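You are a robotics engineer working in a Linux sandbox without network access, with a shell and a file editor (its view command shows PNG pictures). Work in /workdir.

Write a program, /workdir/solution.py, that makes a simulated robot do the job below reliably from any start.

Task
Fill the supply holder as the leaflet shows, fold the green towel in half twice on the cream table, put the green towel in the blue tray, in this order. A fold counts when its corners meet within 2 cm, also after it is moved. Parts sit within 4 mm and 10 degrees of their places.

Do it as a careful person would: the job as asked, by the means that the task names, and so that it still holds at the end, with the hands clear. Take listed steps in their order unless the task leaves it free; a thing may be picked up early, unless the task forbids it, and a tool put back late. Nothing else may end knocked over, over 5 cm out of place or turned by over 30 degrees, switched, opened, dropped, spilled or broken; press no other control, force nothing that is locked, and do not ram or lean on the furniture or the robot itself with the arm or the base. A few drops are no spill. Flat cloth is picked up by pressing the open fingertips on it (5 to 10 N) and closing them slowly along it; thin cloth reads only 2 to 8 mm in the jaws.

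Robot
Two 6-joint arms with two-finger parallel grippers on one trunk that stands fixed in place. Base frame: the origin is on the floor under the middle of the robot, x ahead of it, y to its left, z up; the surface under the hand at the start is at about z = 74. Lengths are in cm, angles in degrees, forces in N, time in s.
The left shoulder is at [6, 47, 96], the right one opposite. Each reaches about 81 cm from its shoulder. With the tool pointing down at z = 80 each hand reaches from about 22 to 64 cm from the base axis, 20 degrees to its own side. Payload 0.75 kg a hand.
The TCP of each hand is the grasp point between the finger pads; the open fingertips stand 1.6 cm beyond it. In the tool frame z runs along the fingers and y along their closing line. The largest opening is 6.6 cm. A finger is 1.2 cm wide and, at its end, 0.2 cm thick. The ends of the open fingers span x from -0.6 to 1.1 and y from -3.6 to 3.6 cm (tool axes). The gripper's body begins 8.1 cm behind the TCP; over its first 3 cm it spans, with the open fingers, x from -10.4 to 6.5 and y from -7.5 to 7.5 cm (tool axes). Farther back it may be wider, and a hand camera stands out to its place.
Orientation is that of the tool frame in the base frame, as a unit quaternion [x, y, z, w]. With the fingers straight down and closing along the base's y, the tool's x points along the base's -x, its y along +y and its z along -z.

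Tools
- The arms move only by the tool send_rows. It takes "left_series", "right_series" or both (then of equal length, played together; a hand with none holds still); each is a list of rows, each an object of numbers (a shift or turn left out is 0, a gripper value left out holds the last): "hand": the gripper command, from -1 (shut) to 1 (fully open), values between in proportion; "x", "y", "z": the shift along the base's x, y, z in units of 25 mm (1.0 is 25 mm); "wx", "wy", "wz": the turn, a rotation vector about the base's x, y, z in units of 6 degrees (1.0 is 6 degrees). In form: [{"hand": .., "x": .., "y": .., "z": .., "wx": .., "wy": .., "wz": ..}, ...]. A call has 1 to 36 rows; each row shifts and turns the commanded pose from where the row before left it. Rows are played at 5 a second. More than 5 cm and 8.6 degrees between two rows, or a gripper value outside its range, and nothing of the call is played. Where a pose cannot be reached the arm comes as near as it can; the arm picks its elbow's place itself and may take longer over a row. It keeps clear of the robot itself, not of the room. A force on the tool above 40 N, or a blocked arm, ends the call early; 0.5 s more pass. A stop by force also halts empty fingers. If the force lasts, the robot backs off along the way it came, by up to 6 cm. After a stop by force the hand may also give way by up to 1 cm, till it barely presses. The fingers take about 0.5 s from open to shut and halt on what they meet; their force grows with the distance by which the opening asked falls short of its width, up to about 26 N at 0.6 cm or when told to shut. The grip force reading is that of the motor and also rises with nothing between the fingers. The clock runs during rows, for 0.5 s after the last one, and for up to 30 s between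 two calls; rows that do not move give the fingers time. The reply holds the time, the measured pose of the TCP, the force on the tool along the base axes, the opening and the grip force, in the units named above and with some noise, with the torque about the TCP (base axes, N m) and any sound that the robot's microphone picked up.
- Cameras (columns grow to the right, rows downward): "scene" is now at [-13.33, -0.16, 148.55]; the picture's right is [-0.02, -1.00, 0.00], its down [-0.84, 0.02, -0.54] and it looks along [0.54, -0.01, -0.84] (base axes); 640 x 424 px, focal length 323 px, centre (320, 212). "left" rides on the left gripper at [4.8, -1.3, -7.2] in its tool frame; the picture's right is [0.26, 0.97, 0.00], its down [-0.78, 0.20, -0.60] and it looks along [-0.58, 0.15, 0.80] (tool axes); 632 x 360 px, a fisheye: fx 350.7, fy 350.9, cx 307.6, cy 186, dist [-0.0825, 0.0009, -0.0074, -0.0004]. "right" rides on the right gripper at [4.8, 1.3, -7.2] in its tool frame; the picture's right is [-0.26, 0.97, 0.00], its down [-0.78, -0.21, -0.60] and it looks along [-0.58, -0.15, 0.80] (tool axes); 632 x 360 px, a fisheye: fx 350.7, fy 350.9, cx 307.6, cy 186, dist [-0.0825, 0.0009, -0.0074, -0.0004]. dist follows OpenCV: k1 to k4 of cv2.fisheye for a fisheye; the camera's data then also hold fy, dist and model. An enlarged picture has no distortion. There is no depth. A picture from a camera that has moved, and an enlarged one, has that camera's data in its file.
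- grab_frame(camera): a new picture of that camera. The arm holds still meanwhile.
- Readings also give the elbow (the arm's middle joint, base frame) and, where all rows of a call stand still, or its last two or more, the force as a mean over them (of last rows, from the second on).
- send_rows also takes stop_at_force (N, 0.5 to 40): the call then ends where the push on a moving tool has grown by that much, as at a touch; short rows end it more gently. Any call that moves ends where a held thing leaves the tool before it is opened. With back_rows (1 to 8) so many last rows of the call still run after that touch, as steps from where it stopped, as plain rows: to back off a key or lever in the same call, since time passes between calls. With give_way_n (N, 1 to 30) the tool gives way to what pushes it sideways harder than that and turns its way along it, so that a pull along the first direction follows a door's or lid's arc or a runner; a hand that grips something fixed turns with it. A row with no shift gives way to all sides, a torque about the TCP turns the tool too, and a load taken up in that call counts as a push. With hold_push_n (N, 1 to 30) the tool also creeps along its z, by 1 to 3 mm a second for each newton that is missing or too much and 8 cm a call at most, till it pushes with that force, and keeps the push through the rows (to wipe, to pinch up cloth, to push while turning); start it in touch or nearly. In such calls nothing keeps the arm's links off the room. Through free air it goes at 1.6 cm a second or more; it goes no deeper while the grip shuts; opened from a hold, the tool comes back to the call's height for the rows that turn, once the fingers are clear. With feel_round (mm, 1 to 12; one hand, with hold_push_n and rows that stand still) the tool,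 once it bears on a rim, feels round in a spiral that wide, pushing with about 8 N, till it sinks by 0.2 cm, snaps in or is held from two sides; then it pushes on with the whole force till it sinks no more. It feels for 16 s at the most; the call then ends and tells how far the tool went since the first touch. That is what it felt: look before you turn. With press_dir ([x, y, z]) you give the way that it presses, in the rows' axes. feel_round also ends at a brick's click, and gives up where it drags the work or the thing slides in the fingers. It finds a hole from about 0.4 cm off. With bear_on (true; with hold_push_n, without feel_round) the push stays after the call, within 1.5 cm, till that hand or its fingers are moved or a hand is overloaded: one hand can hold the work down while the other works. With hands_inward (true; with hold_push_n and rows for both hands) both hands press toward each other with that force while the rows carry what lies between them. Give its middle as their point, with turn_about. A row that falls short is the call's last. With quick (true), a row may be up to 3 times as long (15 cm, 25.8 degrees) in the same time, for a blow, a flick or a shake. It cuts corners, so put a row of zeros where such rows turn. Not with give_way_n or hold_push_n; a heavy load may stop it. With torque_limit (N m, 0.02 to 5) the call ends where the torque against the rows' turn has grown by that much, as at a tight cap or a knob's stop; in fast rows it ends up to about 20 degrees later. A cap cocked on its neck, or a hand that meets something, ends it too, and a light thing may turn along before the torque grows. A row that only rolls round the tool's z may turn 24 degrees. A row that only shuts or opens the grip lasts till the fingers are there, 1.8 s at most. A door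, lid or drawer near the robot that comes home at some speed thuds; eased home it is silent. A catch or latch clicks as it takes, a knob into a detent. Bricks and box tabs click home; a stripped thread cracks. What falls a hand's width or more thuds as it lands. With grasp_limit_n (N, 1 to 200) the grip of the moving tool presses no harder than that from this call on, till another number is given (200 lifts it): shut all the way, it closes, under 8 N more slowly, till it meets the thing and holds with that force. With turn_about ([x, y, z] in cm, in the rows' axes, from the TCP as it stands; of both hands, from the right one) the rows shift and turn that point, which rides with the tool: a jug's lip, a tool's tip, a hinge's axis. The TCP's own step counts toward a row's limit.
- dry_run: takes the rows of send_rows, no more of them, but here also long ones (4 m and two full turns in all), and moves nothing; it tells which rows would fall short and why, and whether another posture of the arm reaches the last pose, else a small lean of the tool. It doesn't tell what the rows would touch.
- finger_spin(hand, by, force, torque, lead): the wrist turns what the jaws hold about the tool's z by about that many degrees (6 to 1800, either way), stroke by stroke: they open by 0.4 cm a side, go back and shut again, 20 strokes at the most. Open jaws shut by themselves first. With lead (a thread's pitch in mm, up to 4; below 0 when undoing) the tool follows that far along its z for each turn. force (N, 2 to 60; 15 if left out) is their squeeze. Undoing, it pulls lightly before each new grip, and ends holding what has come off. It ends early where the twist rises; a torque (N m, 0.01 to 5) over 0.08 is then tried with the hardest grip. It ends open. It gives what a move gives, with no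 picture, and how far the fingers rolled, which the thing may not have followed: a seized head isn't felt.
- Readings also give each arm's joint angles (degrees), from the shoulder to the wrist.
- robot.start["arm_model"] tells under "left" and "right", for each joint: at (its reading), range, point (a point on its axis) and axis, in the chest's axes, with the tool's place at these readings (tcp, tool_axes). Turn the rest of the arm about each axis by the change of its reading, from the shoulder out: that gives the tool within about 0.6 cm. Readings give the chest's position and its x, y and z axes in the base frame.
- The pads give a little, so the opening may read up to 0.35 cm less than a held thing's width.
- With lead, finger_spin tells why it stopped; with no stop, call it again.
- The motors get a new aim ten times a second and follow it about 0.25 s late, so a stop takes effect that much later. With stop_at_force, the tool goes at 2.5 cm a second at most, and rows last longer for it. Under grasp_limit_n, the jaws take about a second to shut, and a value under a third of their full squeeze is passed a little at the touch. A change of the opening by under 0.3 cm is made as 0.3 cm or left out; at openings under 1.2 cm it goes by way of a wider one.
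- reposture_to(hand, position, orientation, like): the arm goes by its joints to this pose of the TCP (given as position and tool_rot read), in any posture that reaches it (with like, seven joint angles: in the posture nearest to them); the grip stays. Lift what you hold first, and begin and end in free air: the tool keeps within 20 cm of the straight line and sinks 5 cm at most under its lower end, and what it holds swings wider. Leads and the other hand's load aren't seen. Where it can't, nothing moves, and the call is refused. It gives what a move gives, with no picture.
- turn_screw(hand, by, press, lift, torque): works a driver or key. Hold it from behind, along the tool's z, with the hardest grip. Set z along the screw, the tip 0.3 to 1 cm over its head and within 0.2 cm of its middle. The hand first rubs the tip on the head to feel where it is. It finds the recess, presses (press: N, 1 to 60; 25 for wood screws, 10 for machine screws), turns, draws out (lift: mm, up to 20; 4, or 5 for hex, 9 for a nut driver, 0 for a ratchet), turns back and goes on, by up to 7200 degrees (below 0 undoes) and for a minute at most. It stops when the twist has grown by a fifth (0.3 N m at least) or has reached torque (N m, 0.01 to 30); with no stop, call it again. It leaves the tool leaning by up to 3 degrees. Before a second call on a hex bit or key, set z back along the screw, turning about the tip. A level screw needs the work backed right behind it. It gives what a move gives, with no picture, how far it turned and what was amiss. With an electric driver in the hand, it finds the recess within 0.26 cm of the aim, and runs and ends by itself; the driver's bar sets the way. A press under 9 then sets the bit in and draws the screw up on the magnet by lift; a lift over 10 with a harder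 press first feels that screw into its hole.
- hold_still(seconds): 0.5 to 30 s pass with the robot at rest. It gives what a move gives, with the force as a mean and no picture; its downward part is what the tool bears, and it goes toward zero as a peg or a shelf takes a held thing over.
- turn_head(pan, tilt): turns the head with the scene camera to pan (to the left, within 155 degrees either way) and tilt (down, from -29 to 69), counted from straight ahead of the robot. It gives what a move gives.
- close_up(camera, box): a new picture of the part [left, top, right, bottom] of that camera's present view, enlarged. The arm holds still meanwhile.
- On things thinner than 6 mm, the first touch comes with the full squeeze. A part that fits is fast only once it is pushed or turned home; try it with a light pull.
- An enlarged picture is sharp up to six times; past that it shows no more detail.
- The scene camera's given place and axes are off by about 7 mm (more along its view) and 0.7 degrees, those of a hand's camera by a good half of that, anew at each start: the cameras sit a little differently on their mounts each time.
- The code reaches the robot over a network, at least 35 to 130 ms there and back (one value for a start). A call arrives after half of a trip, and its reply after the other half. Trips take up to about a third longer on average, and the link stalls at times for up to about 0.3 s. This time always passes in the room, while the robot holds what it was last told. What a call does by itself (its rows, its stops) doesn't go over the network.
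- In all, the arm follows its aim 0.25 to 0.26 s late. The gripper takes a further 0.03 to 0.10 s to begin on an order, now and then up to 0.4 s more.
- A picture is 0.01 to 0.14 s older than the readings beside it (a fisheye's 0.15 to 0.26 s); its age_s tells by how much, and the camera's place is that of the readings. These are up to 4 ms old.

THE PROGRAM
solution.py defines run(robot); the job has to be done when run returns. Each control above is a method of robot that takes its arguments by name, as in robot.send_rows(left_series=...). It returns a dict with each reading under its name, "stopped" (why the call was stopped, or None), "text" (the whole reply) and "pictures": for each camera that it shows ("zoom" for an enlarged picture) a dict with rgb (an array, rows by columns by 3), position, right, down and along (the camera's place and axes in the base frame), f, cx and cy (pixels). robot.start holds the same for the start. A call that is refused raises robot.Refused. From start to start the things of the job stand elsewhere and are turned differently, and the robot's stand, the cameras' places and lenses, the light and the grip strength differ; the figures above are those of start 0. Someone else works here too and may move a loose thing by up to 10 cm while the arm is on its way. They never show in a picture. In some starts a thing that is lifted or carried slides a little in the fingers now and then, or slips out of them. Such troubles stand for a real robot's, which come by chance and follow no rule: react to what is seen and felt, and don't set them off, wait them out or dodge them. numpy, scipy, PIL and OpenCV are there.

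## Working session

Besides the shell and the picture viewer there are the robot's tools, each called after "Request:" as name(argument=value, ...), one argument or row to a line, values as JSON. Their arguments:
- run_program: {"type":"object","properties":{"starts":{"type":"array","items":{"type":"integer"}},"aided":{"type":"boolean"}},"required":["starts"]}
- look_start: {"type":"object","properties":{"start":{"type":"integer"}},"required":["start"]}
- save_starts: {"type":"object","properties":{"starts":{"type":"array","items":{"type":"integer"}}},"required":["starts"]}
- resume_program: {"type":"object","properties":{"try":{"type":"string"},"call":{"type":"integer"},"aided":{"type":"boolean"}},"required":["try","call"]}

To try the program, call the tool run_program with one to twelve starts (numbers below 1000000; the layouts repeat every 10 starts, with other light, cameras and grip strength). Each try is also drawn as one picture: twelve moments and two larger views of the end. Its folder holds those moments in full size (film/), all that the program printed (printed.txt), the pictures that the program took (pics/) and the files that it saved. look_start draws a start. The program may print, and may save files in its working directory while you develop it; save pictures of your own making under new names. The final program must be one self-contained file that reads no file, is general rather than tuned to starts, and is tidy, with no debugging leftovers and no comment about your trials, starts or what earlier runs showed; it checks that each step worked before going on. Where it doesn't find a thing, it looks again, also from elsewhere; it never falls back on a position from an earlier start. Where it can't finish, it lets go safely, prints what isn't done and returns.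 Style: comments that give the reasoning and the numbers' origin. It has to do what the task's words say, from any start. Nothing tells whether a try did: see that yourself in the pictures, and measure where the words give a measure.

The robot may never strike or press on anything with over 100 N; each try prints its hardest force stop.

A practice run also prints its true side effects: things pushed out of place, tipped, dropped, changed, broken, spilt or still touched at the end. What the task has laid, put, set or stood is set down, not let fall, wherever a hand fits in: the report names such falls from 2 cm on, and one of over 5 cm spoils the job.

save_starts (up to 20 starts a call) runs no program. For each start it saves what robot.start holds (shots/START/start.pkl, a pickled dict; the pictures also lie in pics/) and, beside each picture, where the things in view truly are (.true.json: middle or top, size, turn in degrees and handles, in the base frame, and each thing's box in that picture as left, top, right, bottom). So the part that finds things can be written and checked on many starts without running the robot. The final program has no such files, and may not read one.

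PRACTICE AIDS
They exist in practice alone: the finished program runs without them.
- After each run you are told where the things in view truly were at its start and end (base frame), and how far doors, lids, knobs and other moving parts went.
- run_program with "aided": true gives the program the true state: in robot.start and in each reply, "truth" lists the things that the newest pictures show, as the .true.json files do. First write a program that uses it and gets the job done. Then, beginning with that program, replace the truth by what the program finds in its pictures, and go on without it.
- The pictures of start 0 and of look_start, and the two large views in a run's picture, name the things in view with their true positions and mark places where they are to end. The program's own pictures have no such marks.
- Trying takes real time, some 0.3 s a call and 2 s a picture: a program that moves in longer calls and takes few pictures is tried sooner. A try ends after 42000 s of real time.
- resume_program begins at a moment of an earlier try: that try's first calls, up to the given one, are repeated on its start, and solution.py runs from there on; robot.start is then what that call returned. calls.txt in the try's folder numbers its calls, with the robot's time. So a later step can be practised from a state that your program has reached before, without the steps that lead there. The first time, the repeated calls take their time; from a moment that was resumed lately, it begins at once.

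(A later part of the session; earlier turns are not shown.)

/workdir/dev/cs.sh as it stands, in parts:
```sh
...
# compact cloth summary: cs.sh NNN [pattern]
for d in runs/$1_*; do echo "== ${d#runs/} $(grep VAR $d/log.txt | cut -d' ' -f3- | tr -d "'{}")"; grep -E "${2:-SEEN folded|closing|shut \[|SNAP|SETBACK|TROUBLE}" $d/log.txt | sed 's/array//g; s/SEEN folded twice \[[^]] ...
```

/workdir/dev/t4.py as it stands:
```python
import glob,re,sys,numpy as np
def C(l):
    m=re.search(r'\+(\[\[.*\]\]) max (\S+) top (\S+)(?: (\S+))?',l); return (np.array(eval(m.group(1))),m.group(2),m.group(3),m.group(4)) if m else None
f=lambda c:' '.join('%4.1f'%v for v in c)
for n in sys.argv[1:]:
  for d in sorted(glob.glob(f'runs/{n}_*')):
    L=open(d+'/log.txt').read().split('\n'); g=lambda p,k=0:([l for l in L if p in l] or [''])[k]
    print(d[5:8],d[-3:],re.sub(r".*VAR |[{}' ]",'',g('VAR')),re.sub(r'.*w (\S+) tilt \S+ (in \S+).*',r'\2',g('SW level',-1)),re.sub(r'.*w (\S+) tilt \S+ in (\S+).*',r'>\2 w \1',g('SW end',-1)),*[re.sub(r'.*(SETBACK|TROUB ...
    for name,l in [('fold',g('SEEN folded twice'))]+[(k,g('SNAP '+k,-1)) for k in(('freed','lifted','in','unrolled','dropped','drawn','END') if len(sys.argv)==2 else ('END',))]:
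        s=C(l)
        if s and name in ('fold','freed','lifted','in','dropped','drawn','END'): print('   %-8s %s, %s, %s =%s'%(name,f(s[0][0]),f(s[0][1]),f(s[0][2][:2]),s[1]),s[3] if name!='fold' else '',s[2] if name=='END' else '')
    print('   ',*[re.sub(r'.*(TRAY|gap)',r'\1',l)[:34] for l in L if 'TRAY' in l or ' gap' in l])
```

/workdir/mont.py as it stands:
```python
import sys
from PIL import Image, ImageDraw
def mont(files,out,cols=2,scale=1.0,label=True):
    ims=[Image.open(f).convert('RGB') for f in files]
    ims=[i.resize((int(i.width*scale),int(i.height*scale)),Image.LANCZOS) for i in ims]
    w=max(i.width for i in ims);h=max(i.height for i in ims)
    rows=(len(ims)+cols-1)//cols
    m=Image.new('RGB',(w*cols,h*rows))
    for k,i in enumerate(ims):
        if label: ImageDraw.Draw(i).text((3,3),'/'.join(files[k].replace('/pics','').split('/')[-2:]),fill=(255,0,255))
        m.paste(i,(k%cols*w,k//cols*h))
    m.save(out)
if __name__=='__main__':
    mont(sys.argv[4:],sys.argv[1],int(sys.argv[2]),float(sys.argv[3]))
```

```bash
cd /workdir; python3 dev/t4.py 090; grep -h "jiggled\|STOWED" runs/090_*/log.txt | cut -c1-60 | paste - - | head -30; grep -n "force\|stop" runs/090_start392/calls.txt runs/090_start417/calls.txt | grep -i "above\|40 N\|44 N" | cut -c1-250
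```

```text
090 390  in 4.81 >5.14 w 1.02
   fold      0.6 -0.1  0.2,  0.6 -0.5  1.2,  0.2 -1.5 =1.7  
   freed     0.6 -0.1  0.2,  0.7 -0.5  1.0,  0.3 -1.4 =1.5 0.33 
   lifted    0.6 -0.2  0.2,  0.7 -0.5  1.0,  0.3 -1.5 =1.5 0.3 
   in        0.5 -0.2  0.3,  0.7  0.0  0.9, -0.1 -1.5 =1.9 0.3 
   dropped   0.5 -0.2  0.3,  0.7 -0.1  0.9, -0.1 -1.6 =1.9 6.6 
   drawn     0.5 -0.2  0.3,  0.7 -0.1  0.8, -0.2 -1.5 =1.8 6.6 
   END       0.5 -0.2  0.3,  0.7 -0.1  0.9, -0.2 -1.6 =2.0 0.0 77.3
    gap 3.3662905565553034 [-8.4  6. ] TRAY [0. 0.] [-8.4  8.4]
090 391  in 4.7 >4.75 w 1.09
   fold      0.3 -0.3  0.2,  0.3 -0.7  1.2,  0.5 -1.3 =1.4  
   freed     0.2 -0.3  0.1,  0.3 -0.6  1.0,  0.5 -1.3 =1.4 0.97 
   lifted    0.3 -0.3  0.1,  0.1 -1.5  1.0,  0.5 -1.3 =1.8 0.97 
   in        0.3 -0.4  0.3, -0.3 -2.4  1.1, -0.1 -1.6 =2.7 1.01 
   dropped   0.3 -0.5  0.3, -0.3 -2.4  1.1, -0.1 -1.6 =2.7 6.55 
   END       0.3 -0.4  0.3, -0.3 -2.3  1.0, -0.1 -1.6 =2.5 0.0 79.1
    gap 1.021484791586925 [-7.8  8.6] TRAY [0. 0.] [-7.6  8.7]
090 392  in 4.67 >3.5 w 1.08
   fold      0.4 -0.3  0.2,  0.5 -0.7  1.2,  0.6 -1.5 =1.6  
   freed     0.4 -0.2  0.2,  0.6 -0.7  0.4,  0.8 -1.4 =1.6 0.99 
   lifted    0.3 -0.4  0.2,  0.5 -0.9  0.5,  0.7 -1.5 =1.7 0.99 
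   in        0.8 -0.7  0.1,  0.5 -1.4  0.6,  0.5 -0.8 =1.6 0.99 
   dropped   0.7 -0.7  0.1,  0.4 -1.4  0.5,  0.4 -0.8 =1.5 6.6 
   drawn     0.7 -0.7  0.1,  0.4 -1.4  0.5,  0.4 -0.8 =1.5 6.6 
   END       0.7 -0.7  0.1,  0.4 -1.5  0.5,  0.4 -0.9 =1.6 0.0 78.6
    gap 1.6844158866615029 [-7.9  8. ] TRAY [0. 0.] [ 42.  -24.2]
090 393  in 4.66 >5.03 w 1.12
   fold      0.2 -0.1  0.1,  0.3 -0.5  0.9,  0.4 -1.4 =1.5  
   freed     0.3  0.0  0.2,  0.4 -0.3  0.8,  0.6 -1.2 =1.3 0.32 
   lifted    0.2  0.0  0.1,  0.3 -0.4  0.9,  0.5 -1.3 =1.4 0.28 
   in        0.0 -0.1  0.2,  0.0 -0.2  0.9,  0.0 -1.5 =1.6 0.28 
   dropped   0.1  0.0  0.2,  0.1 -0.1  0.9,  0.0 -1.6 =1.8 6.56 
   drawn     0.0  0.0  0.2,  0.0  0.0  0.7,  0.0 -1.5 =1.7 6.56 
   END       0.0  0.0  0.2,  0.1  0.0  0.7,  0.0 -1.5 =1.7 0.0 78.8
    gap 3.6855552002818603 [-7.7  5.5] TRAY [0. 0.] [-7.8  8.1]
090 394  in 4.63 >4.91 w 1.21
   fold     -0.3 -0.8  0.3, -0.4 -1.0  0.7,  0.0 -1.4 =1.4  
   freed    -0.2 -0.9  0.2, -0.2 -1.1  0.6,  0.2 -1.3 =1.3 1.01 
   lifted   -0.3 -0.9  0.2, -0.4 -1.5  0.7,  0.2 -1.4 =1.7 0.92 
   in       -0.2 -0.7  0.3, -0.6 -1.5  0.7, -0.1 -1.4 =1.8 0.31 
   dropped  -0.2 -0.6  0.3, -0.6 -1.4  0.7, -0.1 -1.3 =1.7 6.6 
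   drawn    -0.2 -0.7  0.3, -0.6 -1.4  0.7, -0.1 -1.4 =1.7 6.6 
   END      -0.2 -0.6  0.3, -0.6 -1.4  0.6,  0.0 -1.4 =1.6 0.0 79.0
    gap 3.9500293739201764 [-7.7  5.7] TRAY [0. 0.] [-7.6  8.5]
090 395  in 4.54 >4.91 w 1.2
   fold     -0.1 -0.7  0.3, -0.1 -1.0  1.0,  0.1 -1.5 =1.5  
   freed     0.0 -0.7  0.3, -0.1 -0.9  0.6,  0.3 -1.4 =1.4 0.34 
   lifted    0.0 -0.7  0.3, -0.1 -0.8  0.6,  0.3 -1.4 =1.4 0.34 
   in        0.0 -0.4  0.2,  0.0 -0.3  0.5,  0.2 -1.0 =1.0 0.34 
   dropped  -0.1 -0.4  0.3,  0.0 -0.2  0.6,  0.1 -0.9 =1.0 6.59 
   drawn    -0.1 -0.4  0.2,  0.0 -0.3  0.5,  0.1 -1.0 =1.0 6.59 
   END       0.0 -0.5  0.2,  0.0 -0.3  0.5,  0.1 -1.0 =1.0 0.0 78.3
    gap 3.733978406229812 [-8.9  5.8] TRAY [0. 0.] [-8.7  8.5]
090 396  in 4.54 >4.99 w 1.08
   fold      0.2 -0.5  0.2,  0.0 -1.0  0.8,  0.2 -1.2 =1.3  
   freed     0.2 -0.6  0.2,  0.0 -1.2  0.7,  0.3 -1.3 =1.4 0.9 
   lifted    0.1 -0.6  0.2, -0.1 -1.2  0.8,  0.2 -1.3 =1.4 0.87 
   in        0.1 -0.7  0.2, -0.3 -1.2  0.8,  0.0 -0.9 =1.5 0.9 
   dropped   0.1 -0.7  0.2, -0.2 -1.3  0.7,  0.0 -1.0 =1.5 6.6 
   drawn     0.2 -0.7  0.2, -0.2 -1.2  0.6,  0.0 -0.9 =1.4 6.6 
   END       0.1 -0.7  0.2, -0.2 -1.2  0.6,  0.0 -0.9 =1.4 0.0 78.8
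    gap 1.9112141338334867 [-3.7  7.8] TRAY [0. 0.] [-3.3  8.8]
090 397  in 4.69 >4.88 w 0.9
   fold     -0.1 -1.1  0.3, -0.1 -1.2  0.8,  0.4 -1.4 =1.5  
   freed    -0.1 -1.2  0.3, -0.1 -1.4  0.4,  0.5 -1.3 =1.5 0.9 
   lifted   -0.1 -1.3  0.3, -0.3 -1.4  0.5,  0.3 -1.4 =1.5 0.34 
   in       -0.5 -1.5  0.2, -0.6 -1.4  0.5, -0.1 -1.5 =1.6 0.34 
   dropped  -0.5 -1.5  0.2, -0.6 -1.4  0.5, -0.1 -1.5 =1.6 6.61 
   drawn    -0.5 -1.5  0.2, -0.7 -1.4  0.5, -0.1 -1.5 =1.6 6.61 
   END      -0.4 -1.5  0.2, -0.6 -1.5  0.5, -0.1 -1.6 =1.7 0.0 78.7
    gap 3.3111542087500547 [-7.1  6.3] TRAY [0. 0.] [ 48.2 -24.8]
090 398  in 4.81 >4.81 w 0.96
   fold      0.3 -0.2  0.1,  0.0 -0.6  0.7,  0.8 -1.2 =1.5  
   freed     0.2 -0.2  0.1,  0.0 -1.0  0.4,  0.9 -1.2 =1.5 0.31 
   lifted    0.2 -0.3  0.1, -0.2 -1.1  0.5,  0.9 -1.2 =1.5 0.31 
   in       -0.1 -0.5  0.2, -0.7 -1.3  0.4,  0.8 -1.2 =1.6 0.31 
   dropped  -0.1 -0.5  0.2, -0.7 -1.3  0.4,  0.8 -1.2 =1.6 6.57 
   drawn    -0.1 -0.5  0.2, -0.6 -1.3  0.3,  0.8 -1.2 =1.5 6.57 
   END      -0.1 -0.5  0.2, -0.7 -1.2  0.3,  0.7 -1.2 =1.5 0.0 79.1
    gap 4.24840410710873 [-8.3  5.5] TRAY [0. 0.] [-8.3  8.5]
090 399  in 4.49 >4.78 w 1.06
   fold      0.1 -0.2  0.2, -0.4 -0.7  0.9,  0.2 -1.4 =1.4  
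   freed     0.1 -0.2  0.2, -0.3 -0.9  1.1,  0.3 -1.4 =1.5 0.31 
   lifted    0.1 -0.2  0.3, -0.3 -0.9  1.1,  0.4 -1.4 =1.5 0.31 
   in       -0.2 -0.3  0.2, -0.5 -0.5  0.8, -0.1 -1.3 =1.3 0.31 
   dropped  -0.3 -0.3  0.2, -0.6 -0.5  0.8, -0.2 -1.3 =1.3 6.58 
   drawn    -0.2 -0.3  0.2, -0.5 -0.5  0.8, -0.1 -1.3 =1.3 6.58 
   END      -0.3 -0.3  0.2, -0.5 -0.5  0.9, -0.1 -1.3 =1.3 0.0 78.4
    gap 3.0695460374449928 [-7.4  6.4] TRAY [0. 0.] [-7.4  8.5]
090 407  in 4.76 >4.94 w 1.05
   fold      0.0 -0.7  0.3, -0.2 -1.2  0.8,  0.3 -1.4 =1.5  
   freed     0.1 -0.5  0.3, -0.1 -1.1  0.7,  0.5 -1.4 =1.5 0.99 
   lifted    0.1 -0.5  0.3, -0.3 -1.9  1.0,  0.5 -1.3 =2.2 0.99 
   in        0.0 -0.6  0.4, -0.8 -2.3  1.1, -0.1 -1.5 =2.7 0.99 
   dropped   0.0 -0.5  0.4, -0.8 -2.3  1.1, -0.1 -1.5 =2.7 6.6 
   END      -0.1 -0.6  0.4, -0.8 -2.3  1.0, -0.1 -1.5 =2.6 0.0 78.8
    gap 1.3831803669991753 [-8.4  8.3] TRAY [0. 0.] [ 46.6 -24.7]
090 417  in 4.49 >2.96 w 1.06
   fold      0.6 -0.1  0.2,  0.6 -0.5  1.1,  0.3 -1.4 =1.5  
   freed     0.6  0.1  0.3,  0.6 -0.3  0.7,  0.6 -1.3 =1.5 0.8 
   lifted    0.6  0.0  0.2,  0.4 -0.7  0.8,  0.4 -1.5 =1.6 0.38 
   in        0.5  0.0  0.2,  0.2 -0.4  0.8, -0.5 -2.2 =2.4 0.34 
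   dropped   0.5  0.0  0.2,  0.3 -0.4  0.8, -0.4 -2.3 =2.5 6.61 
   drawn     0.5  0.0  0.1,  0.2 -0.3  0.6, -0.5 -2.3 =2.5 6.61 
   END       0.5  0.0  0.2,  0.2 -0.3  0.8, -0.5 -2.3 =2.5 0.0 79.2
    gap 3.063496644212803 [-7.2  6.2] TRAY [0. 0.] [ 48.  -25.3]
[2007]   jiggled 0.33	[2339] STOWED 1.0 [15.74 17.05]
[1819]   jiggled 0.97	[2069] STOWED 1.0 [16.35 20.52]
[1844]   jiggled 0.99	[2199] STOWED 1.0 [16.47 19.51]
[1853]   jiggled 0.32	[2229] STOWED 1.0 [15.94 20.1 ]
[1820]   jiggled 1.01	[2191] STOWED 1.0 [16.  19.5]
[1896]   jiggled 0.34	[2268] STOWED 1.0 [15.55 20.08]
[1896]   jiggled 0.93	[2218] STOWED 1.0 [15.85 19.51]
[1914]   jiggled 0.9	[2324] STOWED 1.0 [15.56 17.09]
[1791]   jiggled 0.31	[2186] STOWED 1.0 [16.27 16.84]
[1931]   jiggled 0.31	[2340] STOWED 1.0 [15.71 19.89]
[1848]   jiggled 1.02	[2116] STOWED 1.0 [16.2 19.5]
[1755]   jiggled 0.8	[2150] STOWED 1.0 [16.35 19.4 ]
```

```bash
cd /workdir; for s in 392 417 391; do echo == $s; sed -n '/ back /,$p' runs/090_start$s/log.txt | sed -n '/^\[[0-9]*\]   back/,/SNAP in/p' | cut -c1-260; done; grep -n "N" runs/090_start417/calls.txt | grep -i "stop" | cut -c1-400 | head
```

```text
== 392
[1615]   back 8 -3.5859069733297972 19.630729671591848
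[1638]   new towel 0.0
[1691]   level [(array([ 47.55, -16.37,  74.57]), array([ 4.41, -9.07, -0.59]), [-7.8, -5.1, 15.3], [-0.41, 0.11, -0.03])]
[1691]   SW level w 5.28 tilt 4.4 in 4.67 out -0.59 F 5.2 15.3 T 0.41
[1694] REC level 5 5.28 [38.8, 1.8, 74.2]+[[0.4, -0.2, 0.1], [0.6, -0.5, 0.3], [0.7, -1.4, -0.2]] max 1.6 top 76.8
[1714]   closing stopped in row 6 (right hand): the force on the tool passed  [2.34]
[1753]   shut [(array([ 48.75, -15.45,  74.57]), 1.08, array([ 6.41, -9.46, -2.  ]))]
[1753]   SW end w 1.08 tilt 6.5 in 3.5 out 2.43 F 5.9 16.1 T -0.17
[1755] REC shut 6 1.08 [38.8, 1.7, 74.3]+[[0.4, -0.2, 0.1], [0.6, -0.6, 0.3], [0.8, -1.4, -0.2]] max 1.6 top 77.6
[1844]   jiggled 0.99
[1888] SNAP freed 11 [38.7, 2.0, 74.2]+[[0.4, -0.2, 0.2], [0.6, -0.7, 0.4], [0.8, -1.4, -0.1]] max 1.6 top 77.1 0.99 [ 47.78 -14.23  75.17]
[1926]   carried [(array([ 0.15,  0.45, -0.08]), 0.99)] None
[1928] SNAP lifted 12 [41.1, -8.0, 74.2]+[[0.3, -0.4, 0.2], [0.5, -0.9, 0.5], [0.7, -1.5, -0.1]] max 1.7 top 82.8 0.99 [ 48.85 -22.99  81.91]
[1963]   carried [(array([0.12, 0.15, 0.68]), 0.99)] None
[1966] SNAP in 13 [41.9, -25.1, 74.7]+[[0.8, -0.7, 0.1], [0.5, -1.4, 0.6], [0.5, -0.8, -0.2]] max 1.6 top 81.8 0.99 [ 48.72 -41.59  80.67]
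== 417
[1549]   back 20 -2.8733998510314773 19.502098220199024
[1577]   new towel 0.2
[1627]   level [(array([ 51.35, -16.16,  74.76]), array([  4.98, -20.68,  -0.75]), [-9.5, -5.4, 18.8], [-0.54, 0.24, -0.15])]
[1627]   SW level w 5.32 tilt 5.1 in 4.49 out -0.81 F 5.3 18.8 T 0.54
[1630] REC level 5 5.32 [44.6, 1.0, 74.1]+[[0.6, 0.1, 0.3], [0.6, -0.3, 0.6], [0.5, -1.3, -0.1]] max 1.5 top 76.7
[1650]   closing stopped in row 6 (right hand): the force on the tool passed  [2.17]
[1681]   shut [(array([ 52.85, -15.55,  74.73]), 1.06, array([  7.06, -21.87,  -3.19]))]
[1681]   SW end w 1.06 tilt 7.6 in 2.96 out 1.91 F 4.8 15.9 T -0.12
[1683] REC shut 6 1.06 [44.6, 0.9, 74.2]+[[0.6, 0.1, 0.1], [0.7, -0.2, 0.4], [0.6, -1.3, -0.1]] max 1.4 top 77.2
[1755]   jiggled 0.8
[1802] SNAP freed 11 [44.5, 1.8, 74.2]+[[0.6, 0.1, 0.3], [0.6, -0.3, 0.7], [0.6, -1.3, -0.1]] max 1.5 top 77.1 0.8 [ 52.2  -13.95  75.38]
[1840]   carried [(array([-0.38,  0.61, -0.32]), 0.38)] None
[1842] SNAP lifted 12 [45.5, -9.4, 74.2]+[[0.6, 0.0, 0.2], [0.4, -0.7, 0.8], [0.4, -1.5, -0.1]] max 1.6 top 83.3 0.38 [ 52.56 -22.25  81.66]
[1879]   carried [(array([0.03, 0.07, 0.81]), 0.34)] None
[1881] SNAP in 13 [47.9, -26.9, 74.5]+[[0.5, 0.0, 0.2], [0.2, -0.4, 0.8], [-0.5, -2.2, 0.0]] max 2.4 top 82.0 0.34 [ 53.19 -41.11  80.8 ]
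== 391
[1609]   back 0 -3.020730516350686 19.43346373868318
[1632]   new towel 0.0
[1681]   level [(array([ 44.35, -15.44,  74.55]), array([ 4.28, -0.44,  0.05]), [-7.0, -4.9, 19.8], [-0.49, 0.06, -0.08])]
[1681]   SW level w 5.3 tilt 4.3 in 4.7 out -0.58 F 4.9 19.8 T 0.49
[1683] REC level 5 5.3 [34.8, 1.7, 74.4]+[[0.3, -0.3, 0.4], [0.3, -0.6, 0.5], [0.6, -1.2, -0.4]] max 1.4 top 76.5
[1736]   shut [(array([ 45.25, -13.29,  74.54]), 1.09, array([ 7.68, -1.03, -0.64]))]
[1736]   SW end w 1.09 tilt 7.7 in 4.75 out 3.67 F 7.6 15.4 T -0.16
[1739] REC shut 6 1.09 [34.8, 1.7, 74.4]+[[0.3, -0.3, 0.4], [0.4, -0.6, 0.5], [0.6, -1.3, -0.4]] max 1.5 top 77.7
[1819]   jiggled 0.97
[1861] SNAP freed 11 [34.7, 2.5, 74.3]+[[0.2, -0.3, 0.1], [0.3, -0.6, 1.0], [0.5, -1.3, -0.2]] max 1.4 top 76.9 0.97 [ 44.43 -13.6   75.59]
[1895]   carried [(array([0.44, 0.69, 0.08]), 0.97)] None
[1897] SNAP lifted 12 [36.5, -7.5, 74.3]+[[0.3, -0.3, 0.1], [0.1, -1.5, 1.0], [0.5, -1.3, -0.2]] max 1.8 top 82.7 0.97 [ 45.8  -21.62  82.07]
[1932]   carried [(array([0.15, 0.2 , 0.62]), 1.01)] None
[1934] SNAP in 13 [37.2, -24.2, 74.5]+[[0.3, -0.4, 0.3], [-0.3, -2.4, 1.1], [-0.1, -1.6, 0.0]] max 2.7 top 81.3 1.01 [ 45.67 -40.41  80.61]
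```

```bash
cd /workdir; for s in 390 391 392 393 394 395 396 397 398 399 407 417; do echo -n "$s "; grep "SNAP freed" runs/090_start$s/log.txt | awk '{print $4}' | tr '\n' ' '; grep "SNAP freed" runs/090_start$s/log.txt | sed 's/.*top//' | tr '\n' ' '; grep "  back " runs/090_start$s/log.txt | tail -1 | cut -c1-70; done
```

```text
390 11  77.9 0.33 [ 42.17 -14.32  75.82] [1761]   back 0 -2.9531333346042157 19.187334448048205
391 11  76.9 0.97 [ 44.43 -13.6   75.59] [1609]   back 0 -3.020730516350686 19.43346373868318
392 11  77.1 0.99 [ 47.78 -14.23  75.17] [1615]   back 8 -3.5859069733297972 19.630729671591848
393 11  77.9 0.32 [ 41.82 -15.37  75.72] [1639]   back 0 -3.0769431217710244 19.171515271521653
394 11  76.8 1.01 [ 42.5  -15.57  75.6 ] [1587]   back 0 -3.1276507322669693 19.116568251549392
395 11  77.5 0.34 [ 42.06 -15.2   75.88] [1662]   back 0 -2.9920828494900484 18.752794003216167
396 11  77.5 0.9 [ 41.61 -16.15  75.63] [1628]   back 0 0.4062622293004361 18.647147855053408
397 11  76.8 0.9 [ 53.9  -15.24  75.29] [1664]   back 20 -2.663914377704741 19.565747456065104
398 11  78.4 0.31 [ 42.23 -15.65  75.9 ] [1588]   back 0 -2.9442139730952954 18.53546825911518
399 11  77.9 0.31 [ 43.11 -13.92  75.5 ] [1622]   back 0 -2.5716923375320175 19.055608069694863
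407 11  76.9 0.99 [ 52.92 -13.85  75.01] [1615]   back 20 -2.9345239745936023 19.846269311304475
417 11  77.1 0.8 [ 52.2  -13.95  75.38] [1549]   back 20 -2.8733998510314773 19.502098220199024
```

```bash
cd /workdir; python3 mont.py /tmp/m.png 4 0.5 $(for s in 390 391 392 393 394 395 396 397 398 399 407 417; do echo runs/090_start$s/k011.jpg; done); python3 mont.py /tmp/m2.png 4 0.5 $(for s in 390 391 392 393 394 395 396 397 398 399 407 417; do echo runs/090_start$s/k012.jpg; done); grep -n "passed" runs/090_start417/calls.txt runs/090_start392/calls.txt| cut -c1-600; head -3 runs/090_start417/calls.txt | cut -c1-300
```

```text
1 3.4 s send_rows
2 4.5 s turn_head
3 5.5 s hold_still
```

View /tmp/m.png

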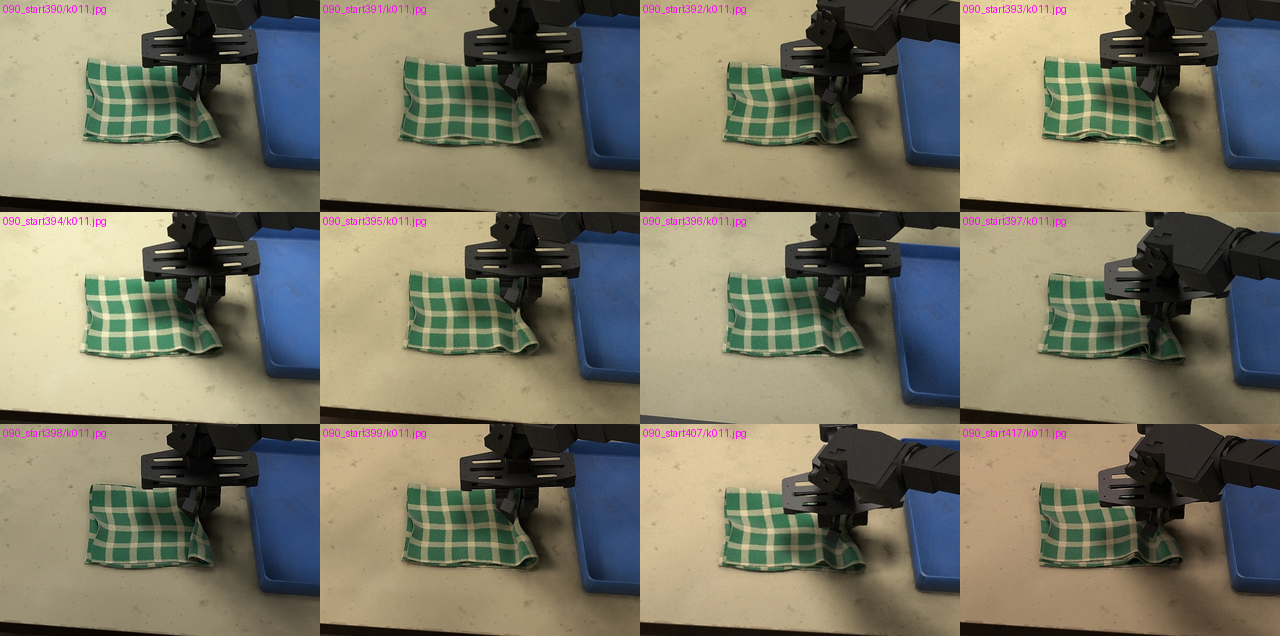

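```bash
cd /workdir; grep -h "closing" runs/08[56]_*/log.txt runs/090_*/log.txt | sed 's/^\[[0-9]*\] *//' | cut -c1-90 | sort | uniq -c | sort -rn | head -20; grep -h "SW end" runs/090_*/log.txt | cut -c1-90
```

```text
      1 closing stopped in row 9 (right hand): the held thing left the tool; [0.67, 0.59]
      1 closing stopped in row 9 (right hand): the held thing left the tool; [0.64, 0.73]
      1 closing stopped in row 6 (right hand): the force on the tool passed  [2.34]
      1 closing stopped in row 6 (right hand): the force on the tool passed  [2.17]
      1 closing stopped in row 5 (right hand): the held thing left the tool; [3.13]
      1 closing stopped in row 10 (right hand): the held thing left the tool [0.39, 0.38]
      1 closing stopped in row 10 (right hand): the held thing left the tool [0.38, 0.46]
      1 closing stopped in row 10 (right hand): the held thing left the tool [0.28, 0.47]
      1 closing stopped in row 10 (left hand): the held thing left the tool; [0.48, 1.28]
      1 closing stopped in row 10 (left hand): the held thing left the tool; [0.44, 0.34]
      1 closing stopped in row 10 (left hand): the held thing left the tool; [0.33, 0.48]
[1221]   SW end w 0.27 tilt 9.1 in 5.45 out 5.18 F 3.7 14.6 T -0.06
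[1946]   SW end w 1.02 tilt 8.1 in 5.14 out 4.13 F 6.2 16.2 T -0.05
[1004]   SW end w 0.31 tilt 9.1 in 5.49 out 5.18 F 3.2 17.6 T 0.03
[1736]   SW end w 1.09 tilt 7.7 in 4.75 out 3.67 F 7.6 15.4 T -0.16
[1001]   SW end w 0.27 tilt 8.8 in 5.47 out 5.21 F 2.0 17.0 T 0.06
[1753]   SW end w 1.08 tilt 6.5 in 3.5 out 2.43 F 5.9 16.1 T -0.17
[1061]   SW end w 0.68 tilt 9.4 in 5.78 out 5.11 F 3.9 16.9 T 0.06
[1787]   SW end w 1.12 tilt 8.0 in 5.03 out 3.92 F 7.2 16.9 T -0.09
[1027]   SW end w 0.62 tilt 9.0 in 5.58 out 4.97 F 4.6 15.7 T 0.08
[1743]   SW end w 1.21 tilt 7.1 in 4.91 out 3.71 F 5.6 16.3 T -0.16
[1029]   SW end w 0.62 tilt 9.2 in 5.46 out 4.84 F 3.4 16.4 T 0.06
[1824]   SW end w 1.2 tilt 7.7 in 4.91 out 3.72 F 7.4 16.2 T -0.13
[1030]   SW end w 0.5 tilt 8.9 in 5.12 out 4.63 F 4.3 15.2 T 0.03
[1773]   SW end w 1.08 tilt 8.0 in 4.99 out 3.92 F 6.4 16.9 T -0.12
[1090]   SW end w 0.31 tilt 8.9 in 5.01 out 4.7 F 5.1 17.1 T 0.05
[1821]   SW end w 0.9 tilt 7.7 in 4.88 out 3.99 F 5.8 17.0 T -0.04
[1027]   SW end w 0.28 tilt 8.8 in 5.41 out 5.13 F 3.0 16.7 T 0.06
[1720]   SW end w 0.96 tilt 7.7 in 4.81 out 3.86 F 6.9 16.0 T -0.09
[1020]   SW end w 0.62 tilt 9.0 in 5.49 out 4.88 F 3.5 16.2 T 0.04
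[1836]   SW end w 1.06 tilt 8.0 in 4.78 out 3.73 F 6.9 17.1 T -0.1
[1045]   SW end w 0.27 tilt 9.2 in 5.47 out 5.21 F 3.1 15.7 T 0.05
[1750]   SW end w 1.05 tilt 8.5 in 4.94 out 3.9 F 6.3 16.3 T -0.09
[948]   SW end w 0.3 tilt 9.3 in 5.11 out 4.82 F 3.2 17.6 T 0.03
[1681]   SW end w 1.06 tilt 7.6 in 2.96 out 1.91 F 4.8 15.9 T -0.12
```

```bash
cd /workdir; grep -h "CHECK" runs/059_*/log.txt runs/032_*/log.txt | cut -c1-150 | head -50; cat dev/fs.sh; grep -h " foot \| held " runs/059_*/log.txt | head -24 | cut -c1-170; sed -n 140,304p src/15_things.py
```

```text
[612] CHECK red spool [ 0.07 -0.02  0.  ] (array([58.3, 43.2,  0. ]), 0)
[613] CHECK black spool [ 0.07 -0.06  0.  ] (array([58.3, 35.9,  0. ]), 0)
[613] CHECK green spool [0.11 0.   0.  ] (array([58.3, 28.8,  0. ]), 0)
[613] CHECK glue bottle [ 0.1  -0.09  0.  ] (array([52. , 43.1,  0. ]), 0)
[613] CHECK grease pot [ 0.03 -0.02  0.  ] (array([52.  , 28.8 , -0.05]), 0)
[613] CHECK fuse jar [-0.1  -0.11 -0.  ] (array([51.9, 35.9,  0. ]), 0)
[618] CHECK red spool [-0.13  0.01 -0.  ] (array([58.1, 43.2,  0. ]), 0)
[618] CHECK black spool [-0.06  0.   -0.  ] (array([58.2, 36. ,  0. ]), 0)
[618] CHECK green spool [ 0.07 -0.07 -0.  ] (array([58.3, 28.7,  0. ]), 0)
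[618] CHECK glue bottle [0.12 0.08 0.  ] (array([52. , 43.2,  0. ]), 0)
[618] CHECK grease pot [ 0.07 -0.15  0.  ] (array([52.  , 28.7 , -0.05]), 0)
[618] CHECK fuse jar [ 0.01 -0.1  -0.  ] (array([52. , 35.9,  0. ]), 0)
[717] CHECK red spool [0.08 0.02 0.  ] (array([63.3, 43.2,  0. ]), 0)
[718] CHECK black spool [0.12 0.04 0.  ] (array([63.3, 36. ,  0. ]), 0)
[718] CHECK green spool [0.16 0.05 0.  ] (array([63.3, 28.8,  0. ]), 0)
[718] CHECK glue bottle [0.01 0.01 0.  ] (array([57. , 43.2,  0. ]), 0)
[718] CHECK grease pot [-0.07  0.03  0.  ] (array([57.  , 28.8 , -0.05]), 0)
[718] CHECK fuse jar [-0.14 -0.08 -0.  ] (array([57., 36.,  0.]), 0)
[648] CHECK red spool [ 0.08 -0.01  0.  ] (array([58.3, 43.2,  0. ]), 0)
[648] CHECK black spool [0.09 0.03 0.  ] (array([58.3, 36. ,  0. ]), 0)
[648] CHECK green spool [ 0.13 -0.04  0.  ] (array([58.3, 28.7,  0. ]), 0)
[648] CHECK glue bottle [0.05 0.02 0.  ] (array([52. , 43.2,  0. ]), 0)
[648] CHECK grease pot [-0.07  0.    0.  ] (array([51.9 , 28.8 , -0.05]), 0)
[648] CHECK fuse jar [-0.22 -0.03 -0.  ] (array([51.8, 36. ,  0. ]), 0)
#!/bin/bash
# fill summary of run number $1
for r in /workdir/runs/$1_*; do echo $r; tail -3 $r/printed.txt 2>/dev/null | cut -c1-200; python3 - $r/log.txt <<'P'
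import sys,re
out='';n=0
for l in open(sys.argv[1]):
    l=re.sub(r'^\[\d+\] ','',l.rstrip()); l=re.sub(r' +',' ',l)
    if l.startswith('=='): out+='\n'+l[3:8]; n=0
    elif l.startswith(' step'): n+=1
    elif l.startswith(' foot') and n: out+=f' n={n} '+l[6:l.index('true')]+'t'+l[l.rindex(',')+1:-1]; n=0
    elif l.startswith(' RETRY') or l.startswith('SETB'): out+=' '+l
    elif re.match(r'\w+ \w+ \(array',l): out+=' |'+l[l.index('])')-5:].replace('])','')
print(out.strip())
P
done
[176]  held [ 0.14 -0.31 -0.    0.07  0.04  0.2 ] 0.73 [ 0.01 -0.01  1.  ]
[176]  foot [0.41 0.22 4.92] true (array([58.7, 43.4,  4.9]), 1)
[205]  held [-0.24 -1.39  0.    0.01 -0.01  0.02] 0.79 [-0.    0.01  1.  ]
[205]  foot [ 0.06 -0.02  0.11] true (array([58.3, 43.2,  0.1]), 0)
[241]  held [-0.15  0.06  0.    0.1   0.05  0.07] 0.68 [0. 0. 1.]
[241]  foot [ 0.24 -0.37  4.63] true (array([58.5, 35.6,  4.5]), 0)
[282]  held [-0.   -0.37 -0.    0.01 -0.   -0.  ] 0.73 [ 0.01 -0.01  1.  ]
[282]  foot [ 0.05 -0.    0.14] true (array([58.3, 36. ,  0. ]), 1)
[328]  held [-0.08 -0.31 -0.    0.11  0.05  0.13] 0.7 [-0.   -0.01  1.  ]
[328]  foot [0.39 0.22 4.68] true (array([58.6, 29. ,  4.6]), 1)
[369]  held [-0.35 -0.28  0.   -0.01  0.02 -0.01] 0.8 [0.   0.01 1.  ]
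[369]  foot [ 0.08 -0.02  0.06] true (array([58.3, 28.8,  0. ]), 0)
[413]  held [-0.24  0.71  0.   -0.17  0.06  0.08] 0.64 [ 0.01 -0.    1.  ]
[413]  foot [-0.16  0.15  2.88] true (array([51.8, 43.3,  2.8]), 0)
[439]  held [ 0.32 -0.34  0.    0.02  0.02  0.03] 0.71 [0. 0. 1.]
[439]  foot [ 0.08 -0.09  0.11] true (array([52. , 43.1,  0. ]), 0)
[493]  held [-0.39  0.15 -0.    0.17  0.07  0.2 ] 0.74 [ 0. -0.  1.]
[493]  foot [0.58 0.45 2.67] true (array([52.5 , 29.2 ,  2.75]), 0)
[517]  held [ 0.1  -0.12 -0.   -0.   -0.01 -0.02] 0.69 [0.02 0.01 1.  ]
[517]  foot [ 0.08  0.02 -0.02] true (array([52.1 , 28.9 ,  0.05]), 1)
[564]  held [ 0.07  0.23 -0.    0.1   0.06  0.21] 0.69 [ 0.01 -0.    1.  ]
[564]  foot [0.23 0.01 2.6 ] true (array([52.2, 36. ,  2.7]), 0)
[588]  held [ 0.18  0.18 -0.   -0.01  0.02  0.05] 0.74 [ 0.02 -0.    1.  ]
[588]  foot [0.05 0.03 0.12] true (array([52. , 36. ,  0.1]), 1)
            found += flanks([x, y], (floor, r), (self.PEG_TOP - self.PEG_TAPER, r), eye) + [ring([x, y, floor], r)]
        return np.vstack(found)


class Tray(Solid):
    """The blue tray, its origin in the middle of its foot and x along its length."""

    HALF, HEIGHT, WALL, FLOOR = np.array([13.0, 10.0]), 3.5, 0.3, 0.4

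    def gap(self, points):
        hollow = box_gap(points, at(self.WALL - self.HALF, self.FLOOR), at(self.HALF - self.WALL, 99))
        return np.maximum(box_gap(points, at(-self.HALF, 0), at(self.HALF, self.HEIGHT)), -hollow)

    def edges(self, eye):
        corners = self.HALF * [[1, 1], [1, -1], [-1, -1], [-1, 1], [1, 1]]
        return np.vstack([line(at(a, z), at(b, z), 0.5) for a, b in zip(corners, corners[1:]) for z in (0, self.HEIGHT)])


# ---------------------------------------------------------------- seeing

# Hue (degrees), saturation and brightness (table = 1) of each colour, once the picture is balanced on the table.
COLOURS = {"red": ((-25, 10), (0.42, 2), (0.2, 9)), "orange": ((15, 34), (0.6, 2), (0.3, 9)),
           "yellow": ((38, 58), (0.56, 2), (0.4, 9)), "green": ((100, 170), (0.3, 2), (0.12, 9)),
           "blue": ((198, 238), (0.33, 2), (0.15, 9)), "wood": ((17, 38), (0.4, 0.7), (0.25, 1.0)),
           "black": ((-99, 999), (-1, 0.5), (-1, 0.42)), "white": ((-99, 999), (-1, 0.19), (0.6, 9)),
           "cream": ((28, 62), (0.15, 0.37), (0.55, 1.5))}
CREAM, PAPER = np.array([1.0, 0.93, 0.75]), np.array([1.1, 1.05, 0.96])   # table and leaflet in the same light


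def table_colour(view):
    """Exposure and colour cast differ between pictures; the bare table is the commonest bright, pale, yellowish tint."""
    uv = np.dstack(np.meshgrid(np.arange(0, view.size[0], 4), np.arange(0, view.size[1], 4)))
    rgb = blur(view.rgb, 1.5)[::4, ::4] + 1
    hue, saturation, value = cv2.cvtColor(rgb, cv2.COLOR_RGB2HSV).transpose(2, 0, 1)
    pale = (hue > 25) & (hue < 100) & (saturation > 0.09) & (saturation < 0.46) & (value > 40)
    rgb = rgb[pale & (view.rays(uv)[..., 2] < -0.6)]   # flatter rays meet the leaflet or the wall
    if len(rgb) < 60:
        return 160 * CREAM
    tints = np.log(rgb[:, ::2] / rgb[:, 1:2])
    alike = norm(tints[::len(tints) // 200 + 1, None] - tints) < 0.07
    rgb = rgb[alike[np.argmax(alike @ rgb[:, 1] ** 2)]]
    return np.median(rgb[rgb[:, 1] >= np.percentile(rgb[:, 1], 30)], axis=0)


def colour_map(view, name):
    """For each pixel, from 0 to 1, how well it has that colour."""
    if name not in view.maps:
        if "hsv" not in view.maps:
            balanced = blur(view.rgb, 0.7) * (CREAM / view.maps.get("table", table_colour(view)))
            view.maps["hsv"] = cv2.cvtColor(balanced.astype(np.float32), cv2.COLOR_RGB2HSV)
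            view.maps["hsv"][..., 0] = (view.maps["hsv"][..., 0] + 60) % 360 - 60
        low, high = np.array(COLOURS[name], np.float32).T
        hsv = view.maps["hsv"]
        view.maps[name] = np.clip(0.5 + np.minimum(hsv - low, high - hsv) / np.float32([6, 0.1, 0.15]), 0, 1).prod(2)
    return view.maps[name]


def part_scores(view, part, feet, mask=None):
    """How well the picture shows the part, turned as it is now, with its foot at each of the places feet.

    1 is a full match of its colours with none of its main colour round about; mask marks hidden pixels.
    """
    points, normals, areas, colours = part.patches()
    points, normals = feet[:, None] + points @ part.axes.T, normals @ part.axes.T
    weights = areas * np.clip((unit(view.pos - points) * normals).sum(2) - 0.15, 0, None)
    uv = view.project(points)
    whole = weights.sum(1)
    weights = weights * view.inside(uv) * (1 if mask is None else 1 - sample(mask, uv))
    match = np.zeros(weights.shape)
    for colour in set(colours):
        match[:, colours == colour] = sample(colour_map(view, colour), uv[:, colours == colour])
    score = np.ones(len(feet))
    for colour in set(colours):  # each colour has to be there, however small its area; a hidden one tells nothing
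        own = colours == colour
        score *= ((weights * match)[:, own].sum(1) + 0.007 * whole) / (weights[:, own].sum(1) + 0.01 * whole)
    halo = ring([0, 0, part.height], part.top_radius + 0.6, 0.8)[:, :3] @ part.axes.T
    outward, halo = unit(halo - halo.mean(0)), feet[:, None] + halo
    uv = view.project(halo)
    beyond = ((unit(view.pos - halo) * outward).sum(2) < 0) * view.inside(uv) * (1 if mask is None else 1 - sample(mask, uv))
    spill = (sample(colour_map(view, part.colour), uv) * beyond).sum(1) / (beyond.sum(1) + 0.5)
    return score ** (1 / len(set(colours))) * (1 - spill) * (weights.sum(1) > 0.5 * whole)


def best_foot(view, part, feet, mask=None):
    """The best of these places for the part, refined between them, and its score."""
    scores = part_scores(view, part, feet, mask)
    fine = feet[np.argsort(scores)[-6:], None] + at(list(itertools.product(np.arange(-0.3, 0.31, 0.15), repeat=2)), 0)
    scores = part_scores(view, part, fine.reshape(-1, 3), mask)
    return fine.reshape(-1, 3)[scores.argmax()], scores.max()


def edge_offsets(image, uv, normals, reach):
    """How far along its normal the nearest clear step of colour lies from each pixel; NaN where there is none."""
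    steps = np.arange(-reach - 1, reach + 1.01, 0.5)
    across = uv[:, None] + steps[:, None] * normals[:, None]
    along = normals[:, None, ::-1] * [1, -1]
    profile = np.mean([sample(image, across + k * along) for k in (-1.5, 0, 1.5)], axis=0)
    slope, steps = norm(profile[:, 2:] - profile[:, :-2]), steps[1:-1]
    best, rows = np.argmax((slope * np.exp(-0.5 * (steps / reach) ** 2))[:, 1:-1], 1) + 1, np.arange(len(uv))
    a, b, c = (slope[rows, best + k] for k in (-1, 0, 1))
    offsets = steps[best] + 0.25 * np.clip((a - c) / (a - 2 * b + c - 1e-9), -1, 1)
    return np.where((b > 3.5) & (b >= a) & (b >= c), offsets, np.nan)


def seen_edges(view, thing, others=(), mask=None):
    """The thing's edge points that nothing hides in this picture: places, pixels, and the edges' normals there."""
    edges = thing.edges(thing.local(view.pos))
    points, tangents = thing.world(edges[:, :3]), edges[:, 3:] @ thing.axes.T
    uv = view.project(points)
    sight = points[:, None] + unit(view.pos - points)[:, None] * np.geomspace(0.12, 11, 22)[:, None]
    clear = view.inside(uv, 5) & (thing.distance(sight).min(1) > -0.02)
    for other in others:
        clear &= other.distance(sight).min(1) > 0.15
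    if mask is not None:
        clear &= sample(mask, uv) == 0
    along = unit(view.project(points + 0.01 * tangents) - uv)
    return points[clear], uv[clear], along[clear, ::-1] * [1, -1]


def align(view, thing, spread, reaches, pivot=None, start=None, others=(), mask=None):
    """Turn (about pivot) and shift a thing till its edges lie on the picture's.

    spread is how far each of the six may be expected to be off, reaches are the search widths in pixels.
    Returns the change and the share of the visible edge points that found an edge within 1.2 pixels.
    """
    pivot = thing.pos if pivot is None else pivot
    change, share = np.zeros(6) if start is None else np.array(start, float), 0.0
    image, prior = blur(view.rgb, 0.7), np.diag(1 / np.maximum(spread, 1e-3) ** 2)
    for reach in reaches:
        points, uv, normals = seen_edges(view, thing.moved(change, pivot), others, mask)
        if len(points) < 20:
            return change, 0.0
        offsets = edge_offsets(image, uv, normals, reach)
        found = np.isfinite(offsets)
        arms = points - pivot - change[3:]
        moves = [np.cross(np.radians(e), arms) for e in np.eye(3)] + list(np.eye(3))
        slopes = np.column_stack([((view.project(points + 0.01 * m) - uv) * normals).sum(1) * 100 for m in moves])[found]
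        step, offsets = np.zeros(6), offsets[found]
        for _ in range(6):  # Cauchy weights; neighbouring points err alike, so each counts for a tenth
            weights = 0.1 / ((0.2 * reach) ** 2 + (offsets - slopes @ step) ** 2)
            step = np.linalg.solve((slopes.T * weights) @ slopes + prior, (slopes.T * weights) @ offsets - prior @ change)
        change = change + step
        share = np.sum(np.abs(offsets - slopes @ step) < 1.2) / len(points)
    return change, share


def rough_shift(view, thing, span, others=(), mask=None):
    """The level shift, up to span cm, that lays most of the thing's edges on steps in the picture."""
    points, _, normals = seen_edges(view, thing, others, mask)
    shifts = at(list(itertools.product(np.arange(-span, span + 0.01, 0.2), repeat=2)), 0)
    uv, image = view.project(points + shifts[:, None]), blur(view.rgb, 1.5)
    steps = np.minimum(norm(sample(image, uv + 2 * normals) - sample(image, uv - 2 * normals)), 25)
    steps = np.where(view.inside(uv, 4) & (True if mask is None else sample(mask, uv) == 0), steps, 8)
    return np.r_[0, 0, 0, shifts[steps.sum(1).argmax()]]


def blobs(mask, close=0, least=1):
    """Outer contours of a mask's patches, the largest first."""
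    mask = cv2.morphologyEx(mask.astype(np.uint8), cv2.MORPH_CLOSE, disc(close))
    contours = cv2.findContours(mask, cv2.RETR_EXTERNAL, cv2.CHAIN_APPROX_NONE)[0]
    return sorted((c[:, 0] for c in contours if cv2.contourArea(c) >= least), key=lambda c: -cv2.contourArea(c))


def filled(contour, shape):
    return cv2.fillPoly(np.zeros(shape[:2], np.uint8), [np.round(contour).astype(np.int32)], 1)
```

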